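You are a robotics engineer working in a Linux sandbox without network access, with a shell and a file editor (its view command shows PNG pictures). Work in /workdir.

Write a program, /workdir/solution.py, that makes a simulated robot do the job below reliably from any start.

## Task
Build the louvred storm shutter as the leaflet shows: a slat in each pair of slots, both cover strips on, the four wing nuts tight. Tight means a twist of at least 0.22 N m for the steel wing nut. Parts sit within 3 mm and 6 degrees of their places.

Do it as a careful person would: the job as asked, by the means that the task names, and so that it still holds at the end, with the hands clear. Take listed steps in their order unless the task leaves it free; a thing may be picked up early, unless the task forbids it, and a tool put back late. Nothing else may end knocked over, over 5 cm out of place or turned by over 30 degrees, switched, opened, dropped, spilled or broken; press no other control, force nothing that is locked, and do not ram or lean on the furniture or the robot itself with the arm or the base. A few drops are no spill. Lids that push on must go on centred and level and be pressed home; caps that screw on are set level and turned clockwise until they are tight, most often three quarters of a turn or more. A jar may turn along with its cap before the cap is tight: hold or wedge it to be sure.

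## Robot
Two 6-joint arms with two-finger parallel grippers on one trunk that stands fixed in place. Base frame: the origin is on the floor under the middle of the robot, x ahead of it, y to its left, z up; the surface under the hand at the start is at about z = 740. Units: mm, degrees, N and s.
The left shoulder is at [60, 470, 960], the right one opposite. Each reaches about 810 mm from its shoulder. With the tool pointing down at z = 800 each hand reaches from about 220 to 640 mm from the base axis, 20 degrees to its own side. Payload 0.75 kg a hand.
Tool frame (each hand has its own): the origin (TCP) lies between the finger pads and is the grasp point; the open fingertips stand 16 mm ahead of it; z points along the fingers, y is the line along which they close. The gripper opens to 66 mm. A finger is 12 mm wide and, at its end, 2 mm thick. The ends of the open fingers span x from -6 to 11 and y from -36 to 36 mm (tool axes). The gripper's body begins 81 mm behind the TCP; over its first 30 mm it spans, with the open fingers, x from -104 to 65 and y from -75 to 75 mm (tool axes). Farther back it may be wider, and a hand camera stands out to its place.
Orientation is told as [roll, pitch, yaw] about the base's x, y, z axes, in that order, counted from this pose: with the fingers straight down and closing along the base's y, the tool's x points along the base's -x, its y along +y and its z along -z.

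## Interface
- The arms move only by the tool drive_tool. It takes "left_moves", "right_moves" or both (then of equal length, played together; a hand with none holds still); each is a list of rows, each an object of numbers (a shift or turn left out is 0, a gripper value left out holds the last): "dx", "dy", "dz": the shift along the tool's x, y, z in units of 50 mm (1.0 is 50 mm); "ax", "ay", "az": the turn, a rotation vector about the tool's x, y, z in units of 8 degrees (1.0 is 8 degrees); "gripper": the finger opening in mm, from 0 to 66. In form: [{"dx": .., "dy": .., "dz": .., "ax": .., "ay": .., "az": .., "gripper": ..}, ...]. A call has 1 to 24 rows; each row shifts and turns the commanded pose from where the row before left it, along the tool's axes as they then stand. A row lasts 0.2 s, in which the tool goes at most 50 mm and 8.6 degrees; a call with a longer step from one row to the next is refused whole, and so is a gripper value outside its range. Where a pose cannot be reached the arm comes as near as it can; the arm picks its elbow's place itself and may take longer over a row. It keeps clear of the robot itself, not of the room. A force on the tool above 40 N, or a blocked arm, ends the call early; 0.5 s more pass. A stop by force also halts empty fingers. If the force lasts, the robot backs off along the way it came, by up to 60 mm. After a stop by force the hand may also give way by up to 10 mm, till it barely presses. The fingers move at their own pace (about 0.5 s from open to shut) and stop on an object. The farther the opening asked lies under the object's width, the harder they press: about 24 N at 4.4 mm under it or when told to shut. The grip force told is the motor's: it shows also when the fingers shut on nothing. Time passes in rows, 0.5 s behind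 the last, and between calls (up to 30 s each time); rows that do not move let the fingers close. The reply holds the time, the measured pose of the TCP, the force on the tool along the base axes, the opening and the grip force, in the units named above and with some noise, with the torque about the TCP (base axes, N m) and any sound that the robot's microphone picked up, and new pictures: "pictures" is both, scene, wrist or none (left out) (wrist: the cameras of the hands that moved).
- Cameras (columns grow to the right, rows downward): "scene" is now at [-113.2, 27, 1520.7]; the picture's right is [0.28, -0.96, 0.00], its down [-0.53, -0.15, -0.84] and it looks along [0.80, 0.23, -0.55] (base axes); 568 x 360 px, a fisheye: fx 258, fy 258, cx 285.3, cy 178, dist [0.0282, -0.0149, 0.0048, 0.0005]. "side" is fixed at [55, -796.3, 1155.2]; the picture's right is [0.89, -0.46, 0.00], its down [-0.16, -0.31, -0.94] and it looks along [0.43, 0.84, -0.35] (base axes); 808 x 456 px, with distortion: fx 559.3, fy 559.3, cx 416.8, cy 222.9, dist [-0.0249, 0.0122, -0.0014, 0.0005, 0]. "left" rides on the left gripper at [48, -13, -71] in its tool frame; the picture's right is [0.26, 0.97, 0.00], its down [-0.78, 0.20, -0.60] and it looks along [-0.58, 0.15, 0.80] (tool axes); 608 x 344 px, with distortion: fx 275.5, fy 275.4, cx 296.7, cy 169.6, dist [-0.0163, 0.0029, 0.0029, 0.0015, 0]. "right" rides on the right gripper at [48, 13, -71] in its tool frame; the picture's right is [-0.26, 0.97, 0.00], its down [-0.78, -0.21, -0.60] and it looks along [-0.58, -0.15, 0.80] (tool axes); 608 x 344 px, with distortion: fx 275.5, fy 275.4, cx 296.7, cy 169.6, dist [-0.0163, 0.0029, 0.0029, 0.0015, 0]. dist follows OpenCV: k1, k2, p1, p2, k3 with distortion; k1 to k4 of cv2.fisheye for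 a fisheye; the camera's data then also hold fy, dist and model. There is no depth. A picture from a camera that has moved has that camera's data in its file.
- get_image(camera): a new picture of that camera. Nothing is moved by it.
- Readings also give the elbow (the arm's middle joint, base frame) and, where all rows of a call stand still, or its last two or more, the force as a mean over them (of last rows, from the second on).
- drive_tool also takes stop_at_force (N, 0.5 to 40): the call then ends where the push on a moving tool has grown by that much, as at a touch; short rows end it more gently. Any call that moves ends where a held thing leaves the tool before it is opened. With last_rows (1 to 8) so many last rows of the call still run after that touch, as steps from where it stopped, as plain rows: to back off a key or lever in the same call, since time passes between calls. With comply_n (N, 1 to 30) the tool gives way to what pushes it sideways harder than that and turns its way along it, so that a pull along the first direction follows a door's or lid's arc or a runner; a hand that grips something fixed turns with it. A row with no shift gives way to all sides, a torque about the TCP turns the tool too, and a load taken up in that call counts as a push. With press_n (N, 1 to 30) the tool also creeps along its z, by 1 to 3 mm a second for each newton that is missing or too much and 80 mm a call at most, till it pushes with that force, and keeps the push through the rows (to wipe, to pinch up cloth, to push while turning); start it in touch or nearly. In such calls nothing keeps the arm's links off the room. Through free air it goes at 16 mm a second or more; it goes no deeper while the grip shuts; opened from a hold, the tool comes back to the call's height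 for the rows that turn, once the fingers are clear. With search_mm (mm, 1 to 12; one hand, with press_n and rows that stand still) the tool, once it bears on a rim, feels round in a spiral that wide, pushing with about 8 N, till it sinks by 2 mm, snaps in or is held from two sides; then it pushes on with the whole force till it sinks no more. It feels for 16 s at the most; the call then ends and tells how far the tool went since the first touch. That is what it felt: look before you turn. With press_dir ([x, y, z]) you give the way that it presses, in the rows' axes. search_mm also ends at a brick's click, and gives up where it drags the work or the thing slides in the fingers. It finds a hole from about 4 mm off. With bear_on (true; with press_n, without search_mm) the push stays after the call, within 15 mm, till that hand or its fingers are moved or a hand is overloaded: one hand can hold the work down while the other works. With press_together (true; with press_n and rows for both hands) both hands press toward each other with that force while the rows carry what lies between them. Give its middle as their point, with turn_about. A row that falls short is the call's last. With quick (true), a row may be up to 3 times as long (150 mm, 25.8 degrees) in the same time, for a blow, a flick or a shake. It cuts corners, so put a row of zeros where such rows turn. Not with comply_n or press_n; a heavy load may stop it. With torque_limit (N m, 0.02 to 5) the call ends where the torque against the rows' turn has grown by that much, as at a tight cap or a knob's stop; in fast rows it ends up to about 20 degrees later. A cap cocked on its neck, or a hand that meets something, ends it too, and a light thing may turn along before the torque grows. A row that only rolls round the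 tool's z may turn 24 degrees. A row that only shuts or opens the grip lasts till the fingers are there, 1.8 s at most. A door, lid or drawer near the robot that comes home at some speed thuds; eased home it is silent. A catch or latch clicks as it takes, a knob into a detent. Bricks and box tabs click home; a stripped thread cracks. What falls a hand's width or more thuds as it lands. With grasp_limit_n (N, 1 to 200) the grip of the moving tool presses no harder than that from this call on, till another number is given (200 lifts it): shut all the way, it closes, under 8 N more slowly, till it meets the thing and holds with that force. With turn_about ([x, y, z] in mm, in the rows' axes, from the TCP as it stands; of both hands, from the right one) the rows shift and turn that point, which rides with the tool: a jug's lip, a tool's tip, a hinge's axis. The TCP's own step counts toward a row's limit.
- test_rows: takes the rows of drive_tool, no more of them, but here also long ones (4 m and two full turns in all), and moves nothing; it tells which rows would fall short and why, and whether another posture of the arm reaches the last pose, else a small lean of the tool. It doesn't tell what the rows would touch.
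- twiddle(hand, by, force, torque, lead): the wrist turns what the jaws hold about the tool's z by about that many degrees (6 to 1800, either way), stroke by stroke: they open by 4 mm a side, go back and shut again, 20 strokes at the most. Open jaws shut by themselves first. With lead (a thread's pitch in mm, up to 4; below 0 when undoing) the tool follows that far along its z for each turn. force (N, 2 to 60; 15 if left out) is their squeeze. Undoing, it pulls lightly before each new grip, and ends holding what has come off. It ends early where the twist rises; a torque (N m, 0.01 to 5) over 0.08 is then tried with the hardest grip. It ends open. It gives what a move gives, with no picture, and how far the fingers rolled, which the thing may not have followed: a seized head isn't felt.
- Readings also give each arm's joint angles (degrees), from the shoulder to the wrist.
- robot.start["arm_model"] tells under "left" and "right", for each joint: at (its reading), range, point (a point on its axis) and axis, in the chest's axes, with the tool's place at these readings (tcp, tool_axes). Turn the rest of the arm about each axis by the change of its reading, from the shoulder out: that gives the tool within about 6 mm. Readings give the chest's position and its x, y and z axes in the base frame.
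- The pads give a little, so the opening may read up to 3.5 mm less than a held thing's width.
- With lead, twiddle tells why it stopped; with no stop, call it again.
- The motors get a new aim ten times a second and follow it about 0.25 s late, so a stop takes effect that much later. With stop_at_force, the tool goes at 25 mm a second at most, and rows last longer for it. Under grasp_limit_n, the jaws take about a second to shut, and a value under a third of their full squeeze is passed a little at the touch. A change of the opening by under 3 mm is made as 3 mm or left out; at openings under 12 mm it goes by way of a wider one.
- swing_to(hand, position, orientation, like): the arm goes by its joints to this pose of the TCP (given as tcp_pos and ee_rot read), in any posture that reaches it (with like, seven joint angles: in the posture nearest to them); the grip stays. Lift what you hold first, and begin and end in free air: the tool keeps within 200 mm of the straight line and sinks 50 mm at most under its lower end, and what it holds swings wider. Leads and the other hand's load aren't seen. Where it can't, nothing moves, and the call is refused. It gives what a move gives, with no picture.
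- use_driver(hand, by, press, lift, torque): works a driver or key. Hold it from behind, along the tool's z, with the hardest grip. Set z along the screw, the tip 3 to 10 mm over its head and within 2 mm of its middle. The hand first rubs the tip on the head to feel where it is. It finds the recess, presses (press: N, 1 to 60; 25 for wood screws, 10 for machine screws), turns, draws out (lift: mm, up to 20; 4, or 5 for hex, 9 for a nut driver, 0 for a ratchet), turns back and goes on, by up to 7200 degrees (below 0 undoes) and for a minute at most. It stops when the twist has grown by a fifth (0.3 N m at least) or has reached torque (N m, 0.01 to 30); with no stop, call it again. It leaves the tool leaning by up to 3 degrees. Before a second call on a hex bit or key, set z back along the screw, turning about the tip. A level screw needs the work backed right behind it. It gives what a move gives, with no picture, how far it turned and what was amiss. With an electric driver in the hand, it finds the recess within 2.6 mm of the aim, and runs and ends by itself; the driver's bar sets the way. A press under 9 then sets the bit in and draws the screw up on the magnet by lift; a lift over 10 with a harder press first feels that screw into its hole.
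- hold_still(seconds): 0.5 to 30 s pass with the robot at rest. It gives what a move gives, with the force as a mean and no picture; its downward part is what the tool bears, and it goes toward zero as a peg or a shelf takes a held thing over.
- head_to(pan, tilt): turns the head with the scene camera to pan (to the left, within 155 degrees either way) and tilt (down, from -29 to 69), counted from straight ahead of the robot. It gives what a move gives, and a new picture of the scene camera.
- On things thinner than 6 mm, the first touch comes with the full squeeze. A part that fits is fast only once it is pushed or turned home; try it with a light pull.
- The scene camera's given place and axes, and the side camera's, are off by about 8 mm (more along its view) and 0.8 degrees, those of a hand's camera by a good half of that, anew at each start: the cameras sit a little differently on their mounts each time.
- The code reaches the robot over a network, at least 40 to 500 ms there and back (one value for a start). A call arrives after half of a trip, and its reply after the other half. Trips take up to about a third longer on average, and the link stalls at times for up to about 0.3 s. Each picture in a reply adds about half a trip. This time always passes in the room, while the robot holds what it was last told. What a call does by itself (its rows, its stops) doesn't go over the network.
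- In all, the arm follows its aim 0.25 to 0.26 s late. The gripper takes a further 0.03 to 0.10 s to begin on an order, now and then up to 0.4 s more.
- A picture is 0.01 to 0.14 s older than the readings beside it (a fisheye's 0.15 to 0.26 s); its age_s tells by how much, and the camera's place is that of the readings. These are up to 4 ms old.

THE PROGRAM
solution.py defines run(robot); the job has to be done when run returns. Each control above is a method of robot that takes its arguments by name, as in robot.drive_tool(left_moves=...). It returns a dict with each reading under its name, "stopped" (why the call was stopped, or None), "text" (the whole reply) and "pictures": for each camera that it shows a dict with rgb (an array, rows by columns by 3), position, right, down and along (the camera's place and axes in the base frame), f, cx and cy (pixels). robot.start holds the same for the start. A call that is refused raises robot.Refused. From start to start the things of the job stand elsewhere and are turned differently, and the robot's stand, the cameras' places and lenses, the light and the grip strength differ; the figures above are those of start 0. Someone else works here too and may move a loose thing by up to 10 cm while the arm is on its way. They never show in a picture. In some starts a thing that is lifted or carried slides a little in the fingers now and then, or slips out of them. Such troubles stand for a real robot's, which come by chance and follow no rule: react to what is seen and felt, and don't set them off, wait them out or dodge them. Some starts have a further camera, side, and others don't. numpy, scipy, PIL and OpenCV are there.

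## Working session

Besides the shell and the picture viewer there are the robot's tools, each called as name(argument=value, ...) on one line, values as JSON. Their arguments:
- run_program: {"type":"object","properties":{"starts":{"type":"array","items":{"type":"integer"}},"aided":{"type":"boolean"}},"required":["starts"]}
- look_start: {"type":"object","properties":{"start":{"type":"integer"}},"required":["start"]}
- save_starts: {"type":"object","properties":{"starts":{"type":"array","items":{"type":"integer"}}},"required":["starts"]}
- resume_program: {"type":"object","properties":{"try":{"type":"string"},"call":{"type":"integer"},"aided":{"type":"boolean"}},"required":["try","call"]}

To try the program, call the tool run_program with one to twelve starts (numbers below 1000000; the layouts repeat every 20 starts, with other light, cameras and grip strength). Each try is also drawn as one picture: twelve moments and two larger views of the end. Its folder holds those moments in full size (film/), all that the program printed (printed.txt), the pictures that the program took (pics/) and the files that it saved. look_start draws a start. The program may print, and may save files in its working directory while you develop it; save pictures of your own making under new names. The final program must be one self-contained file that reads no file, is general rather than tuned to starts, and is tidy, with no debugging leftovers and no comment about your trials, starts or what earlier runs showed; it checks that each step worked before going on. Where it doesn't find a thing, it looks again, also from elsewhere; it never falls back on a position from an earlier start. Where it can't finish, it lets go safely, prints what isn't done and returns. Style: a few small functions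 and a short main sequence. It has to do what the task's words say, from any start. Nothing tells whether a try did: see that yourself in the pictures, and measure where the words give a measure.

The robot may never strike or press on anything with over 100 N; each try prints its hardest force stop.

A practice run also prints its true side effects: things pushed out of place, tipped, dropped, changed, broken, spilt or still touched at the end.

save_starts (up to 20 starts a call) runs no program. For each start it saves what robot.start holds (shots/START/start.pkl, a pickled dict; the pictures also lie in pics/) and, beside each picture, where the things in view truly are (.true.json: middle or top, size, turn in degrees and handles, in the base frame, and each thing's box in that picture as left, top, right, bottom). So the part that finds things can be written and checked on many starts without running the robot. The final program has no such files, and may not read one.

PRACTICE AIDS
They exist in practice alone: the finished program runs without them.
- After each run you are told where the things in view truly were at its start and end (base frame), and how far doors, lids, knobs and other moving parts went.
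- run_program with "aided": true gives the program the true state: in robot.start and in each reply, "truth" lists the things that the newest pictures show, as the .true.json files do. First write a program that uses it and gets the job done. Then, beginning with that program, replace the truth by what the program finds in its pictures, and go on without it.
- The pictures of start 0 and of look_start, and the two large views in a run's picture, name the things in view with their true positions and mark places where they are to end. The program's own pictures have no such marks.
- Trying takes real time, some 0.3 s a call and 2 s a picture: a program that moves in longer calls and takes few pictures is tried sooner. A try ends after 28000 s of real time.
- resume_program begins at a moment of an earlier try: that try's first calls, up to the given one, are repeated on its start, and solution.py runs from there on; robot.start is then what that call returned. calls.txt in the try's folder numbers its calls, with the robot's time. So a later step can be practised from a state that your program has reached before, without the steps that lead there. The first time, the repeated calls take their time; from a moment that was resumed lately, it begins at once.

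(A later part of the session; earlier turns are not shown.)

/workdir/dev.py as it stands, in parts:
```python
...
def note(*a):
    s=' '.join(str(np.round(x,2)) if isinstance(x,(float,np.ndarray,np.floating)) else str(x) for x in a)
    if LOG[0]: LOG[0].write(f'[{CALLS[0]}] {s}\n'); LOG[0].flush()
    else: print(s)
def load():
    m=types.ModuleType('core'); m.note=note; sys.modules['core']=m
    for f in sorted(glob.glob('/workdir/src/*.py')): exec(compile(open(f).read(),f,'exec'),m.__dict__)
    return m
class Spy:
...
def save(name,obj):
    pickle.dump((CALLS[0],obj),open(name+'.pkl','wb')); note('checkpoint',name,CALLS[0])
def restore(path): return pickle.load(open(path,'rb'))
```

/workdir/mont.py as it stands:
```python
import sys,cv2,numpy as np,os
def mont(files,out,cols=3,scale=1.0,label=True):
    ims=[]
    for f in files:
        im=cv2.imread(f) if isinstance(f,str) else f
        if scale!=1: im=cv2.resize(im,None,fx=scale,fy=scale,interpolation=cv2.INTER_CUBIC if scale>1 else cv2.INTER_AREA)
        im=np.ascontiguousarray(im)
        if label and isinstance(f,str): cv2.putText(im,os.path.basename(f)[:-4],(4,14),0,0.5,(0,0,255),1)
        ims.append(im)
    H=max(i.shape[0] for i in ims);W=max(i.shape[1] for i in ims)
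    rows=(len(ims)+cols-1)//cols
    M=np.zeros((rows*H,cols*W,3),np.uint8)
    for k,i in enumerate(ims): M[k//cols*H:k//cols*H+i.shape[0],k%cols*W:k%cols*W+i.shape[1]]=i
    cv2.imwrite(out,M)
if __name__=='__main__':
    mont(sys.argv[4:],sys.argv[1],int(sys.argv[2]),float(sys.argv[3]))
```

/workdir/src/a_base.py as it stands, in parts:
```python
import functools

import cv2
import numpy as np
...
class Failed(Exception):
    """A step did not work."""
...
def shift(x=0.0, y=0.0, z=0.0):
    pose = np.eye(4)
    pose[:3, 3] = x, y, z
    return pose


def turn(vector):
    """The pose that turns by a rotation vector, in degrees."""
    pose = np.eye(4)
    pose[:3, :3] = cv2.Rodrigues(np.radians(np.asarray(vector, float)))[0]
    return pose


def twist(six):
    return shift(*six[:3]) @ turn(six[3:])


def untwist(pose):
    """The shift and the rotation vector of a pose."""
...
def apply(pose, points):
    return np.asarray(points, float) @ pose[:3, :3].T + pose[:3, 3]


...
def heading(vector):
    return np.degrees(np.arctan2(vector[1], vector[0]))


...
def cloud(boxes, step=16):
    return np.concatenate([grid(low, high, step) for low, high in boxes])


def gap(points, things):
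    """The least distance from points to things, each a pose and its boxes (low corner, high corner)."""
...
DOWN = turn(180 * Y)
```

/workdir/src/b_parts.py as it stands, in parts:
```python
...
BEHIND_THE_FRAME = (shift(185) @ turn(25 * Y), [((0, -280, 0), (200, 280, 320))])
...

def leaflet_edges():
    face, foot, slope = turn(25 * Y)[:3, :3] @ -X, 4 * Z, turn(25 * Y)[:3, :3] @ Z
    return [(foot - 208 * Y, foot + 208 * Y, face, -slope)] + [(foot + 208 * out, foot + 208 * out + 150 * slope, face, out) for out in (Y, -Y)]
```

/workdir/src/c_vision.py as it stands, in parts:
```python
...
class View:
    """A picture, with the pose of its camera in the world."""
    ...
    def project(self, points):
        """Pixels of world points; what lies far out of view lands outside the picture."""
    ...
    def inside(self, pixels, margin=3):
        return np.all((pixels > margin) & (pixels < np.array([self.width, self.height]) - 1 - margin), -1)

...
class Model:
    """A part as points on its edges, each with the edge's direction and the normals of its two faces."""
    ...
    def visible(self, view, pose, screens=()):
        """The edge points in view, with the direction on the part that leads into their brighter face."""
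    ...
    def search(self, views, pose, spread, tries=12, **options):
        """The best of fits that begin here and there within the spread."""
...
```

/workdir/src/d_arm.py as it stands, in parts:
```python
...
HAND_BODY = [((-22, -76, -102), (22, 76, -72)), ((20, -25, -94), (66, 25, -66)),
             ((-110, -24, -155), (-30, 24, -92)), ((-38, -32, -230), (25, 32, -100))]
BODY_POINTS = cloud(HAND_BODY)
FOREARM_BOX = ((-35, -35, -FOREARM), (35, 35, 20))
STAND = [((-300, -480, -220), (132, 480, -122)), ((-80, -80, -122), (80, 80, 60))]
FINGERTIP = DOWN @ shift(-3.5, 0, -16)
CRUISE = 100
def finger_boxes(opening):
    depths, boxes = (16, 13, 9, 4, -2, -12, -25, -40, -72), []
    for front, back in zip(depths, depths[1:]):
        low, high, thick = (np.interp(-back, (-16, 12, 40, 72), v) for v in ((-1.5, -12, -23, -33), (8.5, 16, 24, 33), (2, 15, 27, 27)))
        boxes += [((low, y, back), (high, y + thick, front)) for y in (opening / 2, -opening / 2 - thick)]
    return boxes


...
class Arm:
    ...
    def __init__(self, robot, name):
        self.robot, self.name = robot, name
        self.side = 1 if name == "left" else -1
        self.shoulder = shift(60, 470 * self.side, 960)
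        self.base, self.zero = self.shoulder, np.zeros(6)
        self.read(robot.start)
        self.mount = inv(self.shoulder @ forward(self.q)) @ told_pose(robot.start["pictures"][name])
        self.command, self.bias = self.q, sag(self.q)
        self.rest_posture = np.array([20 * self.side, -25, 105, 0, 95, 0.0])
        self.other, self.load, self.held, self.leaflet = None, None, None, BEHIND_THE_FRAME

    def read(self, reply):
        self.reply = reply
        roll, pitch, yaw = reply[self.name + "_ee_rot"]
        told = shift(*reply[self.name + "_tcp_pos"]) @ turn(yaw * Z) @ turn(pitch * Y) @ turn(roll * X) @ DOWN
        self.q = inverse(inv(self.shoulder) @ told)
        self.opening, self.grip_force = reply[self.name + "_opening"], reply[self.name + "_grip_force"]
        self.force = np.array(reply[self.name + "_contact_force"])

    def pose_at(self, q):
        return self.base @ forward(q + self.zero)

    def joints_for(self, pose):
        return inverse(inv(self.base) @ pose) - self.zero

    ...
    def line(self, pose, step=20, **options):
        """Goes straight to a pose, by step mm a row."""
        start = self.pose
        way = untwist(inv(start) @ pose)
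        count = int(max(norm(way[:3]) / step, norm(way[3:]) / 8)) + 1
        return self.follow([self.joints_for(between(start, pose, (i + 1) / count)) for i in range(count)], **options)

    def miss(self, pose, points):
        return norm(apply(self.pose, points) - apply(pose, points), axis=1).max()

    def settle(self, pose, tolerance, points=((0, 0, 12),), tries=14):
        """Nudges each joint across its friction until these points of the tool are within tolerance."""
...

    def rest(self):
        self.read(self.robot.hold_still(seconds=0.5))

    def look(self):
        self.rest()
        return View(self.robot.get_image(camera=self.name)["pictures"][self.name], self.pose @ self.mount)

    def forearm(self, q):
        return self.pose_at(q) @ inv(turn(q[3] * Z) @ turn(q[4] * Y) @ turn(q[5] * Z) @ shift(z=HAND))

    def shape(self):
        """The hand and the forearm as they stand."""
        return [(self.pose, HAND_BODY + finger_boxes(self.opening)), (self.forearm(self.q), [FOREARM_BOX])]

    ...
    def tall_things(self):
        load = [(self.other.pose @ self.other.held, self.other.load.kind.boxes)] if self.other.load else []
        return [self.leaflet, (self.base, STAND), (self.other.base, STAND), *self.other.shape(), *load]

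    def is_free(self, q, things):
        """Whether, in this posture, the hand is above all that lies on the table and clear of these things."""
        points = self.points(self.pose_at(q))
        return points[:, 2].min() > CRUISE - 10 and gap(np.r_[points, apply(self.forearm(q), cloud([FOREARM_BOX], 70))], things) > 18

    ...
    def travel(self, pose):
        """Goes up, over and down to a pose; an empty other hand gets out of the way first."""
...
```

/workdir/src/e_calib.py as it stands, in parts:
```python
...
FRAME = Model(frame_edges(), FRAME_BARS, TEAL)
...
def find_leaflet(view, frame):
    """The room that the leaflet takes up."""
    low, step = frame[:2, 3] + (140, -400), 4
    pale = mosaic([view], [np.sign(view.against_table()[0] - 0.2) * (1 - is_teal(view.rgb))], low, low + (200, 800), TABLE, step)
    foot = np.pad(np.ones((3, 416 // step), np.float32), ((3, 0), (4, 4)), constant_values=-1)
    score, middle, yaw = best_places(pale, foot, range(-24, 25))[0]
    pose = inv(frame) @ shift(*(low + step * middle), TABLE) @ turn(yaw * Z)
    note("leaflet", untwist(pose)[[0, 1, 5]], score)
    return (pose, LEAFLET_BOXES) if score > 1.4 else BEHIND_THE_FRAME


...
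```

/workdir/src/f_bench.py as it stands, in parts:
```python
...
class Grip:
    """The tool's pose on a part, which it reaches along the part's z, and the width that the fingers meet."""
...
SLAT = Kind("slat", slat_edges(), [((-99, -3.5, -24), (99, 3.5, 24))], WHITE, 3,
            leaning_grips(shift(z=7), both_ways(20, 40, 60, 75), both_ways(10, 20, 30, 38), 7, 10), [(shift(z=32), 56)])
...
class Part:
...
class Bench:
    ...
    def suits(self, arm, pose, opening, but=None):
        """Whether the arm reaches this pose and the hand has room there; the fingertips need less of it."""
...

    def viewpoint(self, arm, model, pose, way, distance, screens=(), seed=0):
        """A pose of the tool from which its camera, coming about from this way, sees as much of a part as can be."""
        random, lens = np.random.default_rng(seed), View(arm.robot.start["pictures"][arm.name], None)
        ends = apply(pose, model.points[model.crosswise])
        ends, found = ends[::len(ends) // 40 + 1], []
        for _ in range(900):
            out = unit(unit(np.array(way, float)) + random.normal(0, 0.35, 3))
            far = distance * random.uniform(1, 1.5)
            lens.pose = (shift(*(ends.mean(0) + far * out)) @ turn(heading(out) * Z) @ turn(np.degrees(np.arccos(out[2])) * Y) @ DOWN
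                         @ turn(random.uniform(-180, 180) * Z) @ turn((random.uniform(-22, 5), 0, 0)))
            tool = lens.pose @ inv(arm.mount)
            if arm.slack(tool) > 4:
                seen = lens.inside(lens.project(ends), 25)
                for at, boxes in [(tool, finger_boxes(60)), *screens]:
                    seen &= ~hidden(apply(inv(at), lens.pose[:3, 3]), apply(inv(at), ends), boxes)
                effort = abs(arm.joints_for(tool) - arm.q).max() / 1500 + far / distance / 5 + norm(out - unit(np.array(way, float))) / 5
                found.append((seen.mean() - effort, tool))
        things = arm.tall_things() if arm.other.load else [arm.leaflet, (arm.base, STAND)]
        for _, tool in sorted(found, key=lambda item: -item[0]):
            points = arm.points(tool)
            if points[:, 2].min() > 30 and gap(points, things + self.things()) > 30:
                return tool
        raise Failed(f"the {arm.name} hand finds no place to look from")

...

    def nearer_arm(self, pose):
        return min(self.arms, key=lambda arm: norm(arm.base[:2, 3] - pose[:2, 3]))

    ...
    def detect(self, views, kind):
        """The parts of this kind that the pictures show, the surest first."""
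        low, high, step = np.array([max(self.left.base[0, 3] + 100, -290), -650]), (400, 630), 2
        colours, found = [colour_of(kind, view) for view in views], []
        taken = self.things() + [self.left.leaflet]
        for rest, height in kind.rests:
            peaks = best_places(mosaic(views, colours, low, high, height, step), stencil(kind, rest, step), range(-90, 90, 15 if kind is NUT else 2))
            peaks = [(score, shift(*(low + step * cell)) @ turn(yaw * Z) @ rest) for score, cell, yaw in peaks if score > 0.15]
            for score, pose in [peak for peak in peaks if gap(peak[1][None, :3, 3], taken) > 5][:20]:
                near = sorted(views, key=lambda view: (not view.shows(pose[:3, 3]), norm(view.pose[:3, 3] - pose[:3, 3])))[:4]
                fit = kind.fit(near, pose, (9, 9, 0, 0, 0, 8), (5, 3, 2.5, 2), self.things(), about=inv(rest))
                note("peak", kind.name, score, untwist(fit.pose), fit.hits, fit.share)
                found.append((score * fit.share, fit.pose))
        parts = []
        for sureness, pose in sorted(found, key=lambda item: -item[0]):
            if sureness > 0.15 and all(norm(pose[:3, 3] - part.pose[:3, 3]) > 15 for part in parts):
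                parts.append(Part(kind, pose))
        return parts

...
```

```bash
cd /workdir && export OMP_NUM_THREADS=1 OPENBLAS_NUM_THREADS=1 && python - <<'E'
import re
s=open('src/e_calib.py').read()
s=s.replace("if score > 1.4 else","if score > 0.7 else").replace("[0] - 0.2) * (1","[0] - 0.16) * (1")
s=re.sub(r"LEAFLET = Model.*\n","",s)
open('src/e_calib.py','w').write(s)
s=open('src/b_parts.py').read()
s=s[:s.index("\n\ndef leaflet_edges")]
open('src/b_parts.py','w').write(s)
s=open('src/f_bench.py').read()
a=s.index("    def viewpoint"); b=s.index("    def nearer_arm")
s=s[:a]+'''    def screens(self, arm, but=None):
        """What may hide a thing from this hand's camera."""
        return self.things(but) + arm.other.shape()

    def viewpoint(self, arm, part, seed=0):
        """A pose of the tool from which its camera sees both ends of a part as large as can be."""
        random, lens = np.random.default_rng(seed), View(arm.robot.start["pictures"][arm.name], None)
        kind, found = part.kind, []
        ends = [apply(part.pose, kind.points + k * kind.along) for k in (0, 1)]
        things = self.things() + [(part.pose, kind.boxes), arm.leaflet, (arm.base, STAND)] + (arm.other.shape() if arm.other.load else [])
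        for _ in range(3000):
            way, tilt, far, roll, nod = random.uniform((-180, 0, 130, -180, -22), (180, 70, 200 + np.ptp(kind.points[:, 0]), 180, 5))
            lens.pose = shift(*part.pose[:3, 3]) @ turn(way * Z) @ turn(tilt * Y) @ shift(z=far) @ DOWN @ turn(roll * Z) @ turn(nod * X)
            tool = lens.pose @ inv(arm.mount)
            if arm.slack(tool) > 4:
                pixels = [lens.project(points) for points in ends]
                size = norm(pixels[1] - pixels[0], axis=1) * lens.inside(pixels[0], 30) * kind.crosswise
                found.append((size, tool, 1 - abs(arm.joints_for(tool) - arm.q).max() / 800))

        def worth(size, tool, ease):
            return ease * min(size[kind.points[:, 0] * side > 0].sum() for side in (1, -1))

        free = []
        for size, tool, ease in sorted(found, key=lambda item: -worth(*item)):
            points, lens.pose = arm.points(tool), tool @ arm.mount
            if len(free) < 40 and points[:, 2].min() > 40 and gap(np.r_[points, arm.forearm_points(arm.joints_for(tool))], things) > 45:
                seen, _ = kind.visible(lens, part.pose, self.screens(arm, part) + [(tool, finger_boxes(60))])
                free.append((size * seen, tool, ease))
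        if not free:
            raise Failed(f"the {arm.name} hand finds no place to look from")
        return max(free, key=lambda item: worth(*item))[1]

    def view(self, arm, part, seed=0):
        arm.open()
        arm.travel(self.viewpoint(arm, part, seed))
        return arm.look()

    def follow_frame(self, arm, view):
        """The frame has a little play between its corner blocks; this finds where it now lies."""
        load = [(arm.other.load.pose, arm.other.load.kind.boxes)] if arm.other.load else []
        fit = FRAME.fit([view], shift(*self.frame[:2, 3]) @ turn(heading(self.frame[:2, 0]) * Z), (1, 1, 0.3, 0.05, 0.05, 0.3), (4, 2.5, 2),
                        self.screens(arm) + load)
        note("frame", untwist(fit.pose), fit.hits, fit.share)
        if fit.share > 0.4:
            self.frame = fit.pose

'''+s[b:]
s=s.replace("if sureness > 0.15 and","if sureness > 0.22 and")
s=s.replace('''                note("peak", kind.name, score, untwist(fit.pose), fit.hits, fit.share)\n''','')
open('src/f_bench.py','w').write(s)
s=open('src/d_arm.py').read()
s=s.replace('''    def rest(self):
''','''    def open(self):
        if self.opening < 60:
            self.grip(66)

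    def rest(self):
''')
s=s.replace('''    def shape(self):''','''    def forearm_points(self, q):
        return apply(self.forearm(q), cloud([FOREARM_BOX], 70))

    def shape(self):''')
s=s.replace("apply(self.forearm(q), cloud([FOREARM_BOX], 70))], things)","self.forearm_points(q)], things)")
s=s.replace('''        self.force = np.array(reply[self.name + "_contact_force"])
''','''        self.force = np.array(reply[self.name + "_contact_force"])
        if self.load:
            self.load.pose = self.pose @ self.held
''')
s=s.replace('''        self.base, self.zero = self.shoulder, np.zeros(6)
''','''        self.base, self.zero = self.shoulder, np.zeros(6)
        self.other, self.load, self.held, self.leaflet = None, None, None, BEHIND_THE_FRAME
''').replace('''0, 95, 0.0])
        self.other, self.load, self.held, self.leaflet = None, None, None, BEHIND_THE_FRAME
''','''0, 95, 0.0])
''')
s=s.replace("[(self.other.pose @ self.other.held, self.other.load.kind.boxes)]","[(self.other.load.pose, self.other.load.kind.boxes)]")
open('src/d_arm.py','w').write(s)
s=open('src/a_base.py').read()
s=s.replace("import functools\n","import functools\nfrom collections import namedtuple\n")
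open('src/a_base.py','w').write(s)
E
cat > src/g_handling.py <<'E'


# ---------------------------------------------------------------- taking parts and passing them on
# A path is a list of poses that a part passes through, with a cost; a way is an arm and a grip for a path.

Path = namedtuple("Path", "poses cost part", defaults=(0, None))
Way = namedtuple("Way", "cost arm grip path")
HALF_TURN = turn(180 * Z)


def approach(part, height=60):
    return Path([part.pose @ shift(z=height), part.pose], 0, part)


def ways(bench, paths, options, margin=3):
    """The ways in which these options, each an arm and a grip, can follow a path; the easiest come first."""
    found = []
    for path in paths:
        for arm, grip in options:
            slack = arm.slack(path.poses[-1] @ grip.pose)
            if slack > margin and (slack := min(arm.slack(pose @ grip.pose) for pose in path.poses)) > margin:
                found.append(Way(path.cost + grip.cost + 12 / slack, arm, grip, path))
    for way in sorted(found, key=lambda way: way.cost):
        if all(bench.suits(way.arm, pose @ way.grip.pose, way.grip.opening, way.path.part) for pose in way.path.poses):
            yield way


def all_options(arms, kind):
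    return [(arm, grip) for arm in arms for grip in kind.grips]


def options_of(found):
    return list({(way.arm, way.grip): None for way in found})


def present_hold(arm):
    return [(arm, Grip(inv(arm.held), arm.opening, 10, 0))]


def close_on(arm, part, grip):
    """Goes in on a part from above it, shuts the fingers and checks that they hold it."""
    goal, tips = part.pose @ grip.pose, [(3.5, y, 16) for y in (-grip.width / 2, grip.width / 2)]
    arm.grip(grip.opening)
    arm.line(part.pose @ shift(z=26) @ grip.pose, 10)
    arm.settle(part.pose @ shift(z=26) @ grip.pose, 1.5, tips)
    arm.line(part.pose @ shift(z=2) @ grip.pose, 5)
    note("down", untwist(inv(goal) @ arm.pose), arm.force)
    if arm.miss(goal, tips) > 8:
        raise Failed(f"the fingers do not get round the {part.kind.name}")
    arm.settle(goal, 0.9, tips, 6)
    off = untwist(inv(goal) @ arm.pose)
    arm.grip(0)
    note("grip", part.kind.name, arm.name, off, arm.opening, arm.grip_force, arm.force)
    if not -4.5 < arm.opening - grip.width < 2.5:
        raise Failed(f"the fingers miss the {part.kind.name}")
    arm.load, arm.held = part, inv(grip.pose @ twist(off * (1, 0, 1, 0, 1, 0)))


def let_go(arm, back=45):
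    """Opens the fingers a little and draws them off the part, along its z."""
    away = arm.load.pose @ shift(z=back) @ inv(arm.held)
    arm.load = None
    arm.grip(arm.opening + 12)
    arm.line(away, 8)


def pick(bench, way):
    """Has a last look at a loose part, and lifts it."""
    arm, grip, part = way.arm, way.grip, way.path.part
    arm.open()
    arm.travel(way.path.poses[0] @ grip.pose)
    fit = part.kind.search([arm.look()], part.pose, (3, 3, 0, 0, 0, 4), 6, reaches=(8, 5, 3, 2.5), screens=bench.things(part))
    note("last look", part.kind.name, untwist(inv(part.pose) @ fit.pose), fit.hits, fit.share, "grip", untwist(grip.pose @ inv(FINGERTIP)), way.cost)
    part.pose = fit.pose
    close_on(arm, part, grip)
    bench.loose.remove(part)
    under_the_stand = arm.base[0, 3] + STAND[0][1][0] + 25 - apply(part.pose, part.kind.cloud)[:, 0].min()
    arm.line(shift(z=24) @ arm.pose, 6)
    if under_the_stand > 0:
        arm.line(shift(under_the_stand) @ arm.pose, 10)


def check_hold(bench, arm):
    """Finds, with the other hand's camera, how the part lies in the fingers; returns the view."""
    part = arm.load
    for seed in range(3):
        view = bench.view(arm.other, part, seed)
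        arm.read(arm.other.reply)
        fit = part.kind.search([view], part.pose, (5, 0.6, 4, 1, 4, 0.4), 20, reaches=(8, 5, 3, 2.5, 2),
                               screens=bench.screens(arm.other), about=inv(arm.held))
        note("hold", part.kind.name, arm.name, untwist(arm.held @ inv(part.pose) @ fit.pose @ inv(arm.held)), fit.hits, fit.share)
        sketch(view, [(part.kind, fit.pose)])
        if fit.share > 0.5:
            part.pose, arm.held = fit.pose, inv(arm.pose) @ fit.pose
            return view
    raise Failed(f"the {part.kind.name} is not to be seen in the hand")


def meeting(giver, grips):
    """A pose for the giver's slat at which the other hand can take its free edge, that edge's side, and the grip."""
    taker, random, found = giver.other, np.random.default_rng(0), []
    middle = (giver.base[:3, 3] + taker.base[:3, 3]) / 2
    for trial in range(8000):
        place, (roll, pitch, yaw) = random.uniform((220, -70, -50), (330, 70, 60)), random.uniform((-60, -70, -90), (60, 70, 90))
        tool = shift(*(middle + place)) @ turn(yaw * Z) @ turn(pitch * Y) @ turn((roll - 60 * giver.side) * X) @ turn(trial * 180 * Z) @ DOWN
        pose, grip = tool @ giver.held, grips[random.integers(min(len(grips), 2 + trial // 300))]
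        poses = [pose @ shift(z=back) @ inv(giver.held) for back in (0, 45)]
        for side in (turn(180 * X), turn(180 * Y)) if min(giver.slack(p) for p in poses) > 6 else ():
            theirs = [pose @ side @ shift(z=back) @ grip.pose for back in (0, 55)]
            if (slack := min(giver.slack(tool), *(taker.slack(p) for p in theirs))) > 6:
                hand = [(tool, HAND_BODY + finger_boxes(20)), (giver.forearm(giver.joints_for(tool)), [FOREARM_BOX])]
                points = np.r_[giver.points(tool), taker.points(theirs[0])]
                if (gap(apply(theirs[0], BODY_POINTS), hand) > 25 and points[:, 2].min() > CRUISE + 5
                        and gap(points, [giver.leaflet, (giver.base, STAND), (taker.base, STAND)]) > 35):
                    found.append((grip.cost + 30 / slack, pose, side, grip))
        if len(found) > 15:
            break
    if not found:
        raise Failed("the hands find no place to meet")
    return min(found, key=lambda item: item[0])[1:]


def hand_over(bench, giver, paths):
    """Passes a slat to the other hand, in a grip that suits one of the paths if there is one."""
    taker, part = giver.other, giver.load
    grips = [grip for _, grip in options_of(ways(bench, paths, all_options([taker], SLAT)))]
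    pose, side, grip = meeting(giver, grips or SLAT.grips)
    note("meet", untwist(pose), giver.joints_for(pose @ inv(giver.held)), taker.joints_for(pose @ side @ grip.pose), untwist(grip.pose @ inv(FINGERTIP)))
    giver.travel(pose @ inv(giver.held))
    giver.settle(pose @ inv(giver.held), 3)
    check_hold(bench, giver)
    offered = Part(SLAT, part.pose @ side)
    taker.travel(offered.pose @ shift(z=55) @ grip.pose)
    close_on(taker, offered, grip)
    let_go(giver)


def bring(bench, kind, paths):
    """Gets a part into a hand that can take it along one of the paths; returns that way."""
    for _ in range(5):
        arm = next((arm for arm in bench.arms if arm.load), None)
        if arm is None:
            sources, options = [approach(part) for part in bench.loose if part.kind is kind], all_options(bench.arms, kind)
            way = next(ways(bench, sources, options_of(ways(bench, paths, options))), None) or next(ways(bench, sources, options), None)
            if way is None:
                raise Failed(f"no {kind.name} is within reach")
            pick(bench, way)
        elif way := next(ways(bench, paths, present_hold(arm), 1.5), None):
            return way
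        else:
            hand_over(bench, arm, paths)
    raise Failed(f"no grip on the {kind.name} suits its place")
E
cat > src/h_steps.py <<'E'


# ---------------------------------------------------------------- the steps


def seat_of(slot):
    return shift(0, slot, 23.3) @ turn(45 * X)


def slat_paths(bench, slot):
    return [Path([bench.frame @ seat_of(slot) @ shift(z=back) @ way for back in (95, 25)]) for way in (np.eye(4), HALF_TURN)]
E
cat >> dev.py <<'E'
SK=[0]
def sketch(view,items,zoom=2):
    import cv2,core
    im=cv2.resize(view.lens['rgb'][...,::-1],None,fx=zoom,fy=zoom,interpolation=cv2.INTER_CUBIC)
    for m,P in items:
        seen,_=m.visible(view,P)
        for u in view.project(core.apply(P,m.points[seen])): cv2.circle(im,tuple(((u+.5)*zoom).astype(int)),0,(0,0,255),-1)
    SK[0]+=1; cv2.imwrite(f'sk{CALLS[0]:04d}_{SK[0]}.jpg',im)
def relink(b,robot=None):
    import core
    K={k.name:k for k in vars(core).values() if isinstance(k,core.Kind)}
    for a in b.arms: a.robot=robot
    for p in b.loose+b.built+[a.load for a in b.arms if a.load]: p.kind=K[p.kind.name]
    return b
def resume(robot,name):
    t=robot.start['time']
    for f in sorted(glob.glob(f'/workdir/runs/*/{name}.pkl'),reverse=True):
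        n,b=restore(f)
        if any(abs(a.reply['time']-t)<0.02 and np.allclose(a.reply['left_tcp_pos'],robot.start['left_tcp_pos'],atol=1) for a in b.arms):
            robot=Spy(robot,n); note('resumed',f); return robot,relink(b,robot),os.path.dirname(f)
    raise SystemExit('no checkpoint')
E
sed -i "s/m.note=note;/m.note=note; m.sketch=sketch;/" dev.py
python - <<'E'
import json,glob
for f in glob.glob('/workdir/shots/0/pics/*scene*.true.json'):
    for t in json.load(open(f))['things']:
        if 'louvre' not in t['name'] or '1' in t['name']: print(t['name'],t['centre'],t['size'],t['yaw'])
E
grep -l . runs/011_start4/*.txt; tail -3 runs/011_start4/calls.txt | cut -c1-200
```

```text
yellow cover strip [480.0, -153.0, 746.0] [368.0, 36.0, 12.0] -4.0
yellow cover strip [485.0, -220.0, 746.0] [368.0, 36.0, 12.0] 0.0
steel wing nut [555.0, -291.0, 750.0] [38.0, 18.0, 20.0] -10.0
steel wing nut [505.0, -411.0, 750.0] [38.0, 18.0, 20.0] 129.0
steel wing nut [320.0, -339.0, 750.0] [38.0, 18.0, 20.0] 15.0
steel wing nut [314.0, -274.0, 750.0] [38.0, 18.0, 20.0] 142.0
teal shutter frame [490.0, 100.0, 772.0] [368.0, 252.0, 64.0] -90.0
wooden slat holder [493.0, 440.0, 751.0] [224.0, 150.0, 22.0] -60.0
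runs/011_start4/calls.txt
runs/011_start4/log.txt
163 215.7 s drive_tool
164 216.8 s hold_still
165 216.8 s get_image
```

```bash
cd /workdir && cat > solution.py <<'E'
import sys,pickle; sys.path.insert(0,'/workdir')
import dev; from dev import note,sketch
c=dev.load(); from core import *
def run(robot):
    robot,b,d=dev.resume(robot,'swept')
    views=[View(*v) for v in pickle.load(open(d+'/views.pkl','rb'))]
    for a in b.arms: a.leaflet=BEHIND_THE_FRAME
    for k in (SLAT,STRIP,NUT): b.loose+=b.detect(views,k)
    for slot in SLOTS[:2]:
        way=bring(b,SLAT,slat_paths(b,slot)); arm=way.arm
        arm.travel(way.path.poses[0]@inv(arm.held)); arm.settle(way.path.poses[0]@inv(arm.held),3)
        b.follow_frame(arm.other,check_hold(b,arm))
        way=next(ways(b,slat_paths(b,slot),present_hold(arm),1.5)); 
        sym=inv(b.frame@seat_of(slot)@shift(z=25))@way.path.poses[-1]
        G=lambda back,n=-0.7: b.frame@seat_of(slot)@shift(0,n,back)@sym@inv(arm.held)
        state=lambda: untwist(inv(b.frame@seat_of(slot))@arm.load.pose@inv(sym))
        ends=apply(arm.held,[(99,0,-24),(-99,0,-24)])
        arm.line(G(62),8); ok=arm.settle(G(60),0.7,ends); note('mouth',ok,state(),arm.force)
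        dev.save(f'mouth{slot}',b)
        for back in (54,48,42,36,30,25):
            arm.line(G(back),3); note('in',back,state(),arm.force)
        v=arm.other.look(); sketch(v,[(SLAT,arm.load.pose),(FRAME,b.frame)])
        part=arm.load; let_go(arm)
        v=arm.other.look()
        f=SLAT.search([v],b.frame@seat_of(slot)@shift(z=12),(1,0.5,10,1,3,0.3),screens=b.screens(arm.other)); note('seated',untwist(inv(b.frame@seat_of(slot))@f.pose),f.hits,f.share)
        sketch(v,[(SLAT,f.pose)])
        b.built.append(Part(SLAT,seat_of(slot)))
        dev.save(f'released{slot}',b)
E
```

```text
(no output)
```

resume_program(try="011_start4", call=165)

```text
start 4: the program ran to its end; ended at 365 s after 115 calls; force stops 0; side effects: none; picture: runs/012_start4/film.png
truly, at the start (base frame, mm): white louvre slat middle [364.0, 506.0, 772.0], turned -80.0 degrees; white louvre slat middle [368.0, 479.0, 772.0], turned -80.0 degrees; white louvre slat middle [373.0, 452.0, 772.0], turned -80.0 degrees; white louvre slat middle [378.0, 426.0, 772.0], turned -80.0 degrees; white louvre slat middle [383.0, 399.0, 772.0], turned -80.0 degrees; white louvre slat middle [388.0, 373.0, 772.0], turned -80.0 degrees; white louvre slat middle [393.0, 346.0, 772.0], turned -80.0 degrees; white louvre slat middle [397.0, 320.0, 772.0], turned -80.0 degrees; yellow cover strip middle [393.0, -199.0, 746.0], turned -5.0 degrees; yellow cover strip middle [474.0, -282.0, 746.0], turned 3.0 degrees; steel wing nut middle [509.0, -443.0, 750.0], turned -49.0 degrees; steel wing nut middle [475.0, -368.0, 750.0], turned 113.0 degrees; steel wing nut middle [227.0, -375.0, 750.0], turned -100.0 degrees; steel wing nut middle [223.0, -282.0, 750.0], turned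 -170.0 degrees; teal shutter frame middle [390.0, 50.0, 772.0], turned -90.0 degrees; wooden slat holder middle [381.0, 413.0, 751.0], turned -80.0 degrees
truly, at the end (base frame, mm): white louvre slat middle [364.0, 506.0, 772.0], turned -80.0 degrees; white louvre slat middle [368.0, 479.0, 772.0], turned -80.0 degrees; white louvre slat middle [373.0, 452.0, 772.0], turned -80.0 degrees; white louvre slat middle [378.0, 426.0, 772.0], turned -80.0 degrees; white louvre slat middle [383.0, 399.0, 772.0], turned -80.0 degrees; white louvre slat middle [388.0, 373.0, 772.0], turned -80.0 degrees; white louvre slat middle [390.0, 176.0, 763.0], turned 90.0 degrees; white louvre slat middle [390.0, 140.0, 763.0], turned 90.0 degrees; yellow cover strip middle [393.0, -199.0, 746.0], turned -5.0 degrees; yellow cover strip middle [474.0, -282.0, 746.0], turned 3.0 degrees; steel wing nut middle [509.0, -443.0, 750.0], turned -49.0 degrees; steel wing nut middle [475.0, -368.0, 750.0], turned 113.0 degrees; steel wing nut middle [227.0, -375.0, 750.0], turned -100.0 degrees; steel wing nut middle [223.0, -282.0, 750.0], turned -170.0 degrees; teal shutter frame middle [390.0, 50.0, 772.0], turned -90.0 degrees; leaflet middle [694.0, 100.0, 873.0], turned -84.0 degrees
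```

```bash
cd /workdir && cut -c1-210 runs/012_start4/log.txt; python mont.py v/a.png 3 0.55 $(ls runs/012_start4/sk*.jpg | head -6)
```

```text
[165] resumed /workdir/runs/011_start4/swept.pkl
[170] last look slat [ 0.75 -0.78  0.    0.   -0.    1.04] 28 0.2 grip [60.  0.  7.  0.  0.  0.] 2.81
[175] down [-0.62 -1.28 -2.71  0.3   0.09  0.07] [-0.1 -0.2  1.5]
[178] grip slat left [ 0.58  0.01  0.19  0.07  0.08 -0.15] 6.0 23.8 [ 0.6 -0.5  2.9]
[191] hold slat left [-0.12  0.07  0.05  0.03 -0.06  0.11] 137 0.98
[191] frame [-0.07  0.12  0.11 -0.01 -0.    0.04] 475 0.96
[202] mouth True [-0.12 -0.79 60.43 -0.06  0.08 -0.03] [ 0.9 -2.5 -1.4]
[202] checkpoint mouth126 202
[203] in 54 [-0.69 -1.55 56.5  -0.26 -0.19  0.16] [ 2.6 -4.7  0. ]
[204] in 48 [-0.62 -0.71 55.89 -0.76 -0.53  0.24] [ 1.9 -5.8  3.1]
[205] in 42 [-0.1  -0.1  44.13 -0.54 -0.02  0.25] [ 0.7 -1.4 -0.5]
[206] in 36 [-0.08 -0.5  33.57  0.06 -0.14  0.2 ] [ 2.2 -2.2  0.3]
[207] in 30 [-0.92 -0.56 30.23 -0.03 -0.21  0.02] [ 1.3 -4.   0. ]
[208] in 25 [-0.53 -0.41 24.21 -0.03 -0.13  0.13] [ 1.4 -1.5  1.1]
[214] seated [ 0.05 -0.03 12.86 -0.61  7.86  0.11] 35 0.12
[214] checkpoint released126 214
[224] last look slat [ 0.14  0.22  0.    0.   -0.   -0.11] 51 0.2 grip [20.    0.    8.71  0.   20.    0.  ] 2.81
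[232] down [ 1.74 -1.06 -3.9   0.26  0.19 -0.47] [ 0.3 -0.1 -0.3]
[238] grip slat left [-0.23 -0.72 -0.1   0.17 -0.13  0.07] 6.0 23.7 [ 2.  -1.3 -0.2]
[253] hold slat left [-0.24  0.16 -0.16  0.05 -0.08  0.13] 140 1.0
[253] frame [-0.21 -0.37  0.12 -0.01  0.    0.  ] 442 0.98
[268] mouth False [-0.72 -0.6  58.61  0.28  0.09 -0.02] [-2.3  3.6  0.1]
[268] checkpoint mouth90 268
[269] in 54 [-0.52 -1.23 56.02  0.04 -0.25 -0.13] [ 1.3 -5.6  2. ]
[270] in 48 [ 0.38 -0.41 47.65 -0.04 -0.1   0.05] [ 1.6 -3.8 -0.6]
[271] in 42 [ 0.15 -0.51 40.24  0.09 -0.02  0.08] [ 1.6 -2.7  0.1]
[272] in 36 [ 0.57 -0.05 34.7   0.07 -0.02  0.26] [ 1.2 -2.6  1.4]
[273] in 30 [ 0.68 -0.11 27.54  0.09 -0.01  0.32] [ 0.8 -2.6  0.2]
[274] in 25 [ 0.23 -0.2  22.72  0.12 -0.01  0.22] [ 1.2 -3.2 -0.3]
[280] seated [ 0.25 -0.07 24.33 -0.06  0.85 -0.  ] 48 0.38
[280] checkpoint released90 280
```

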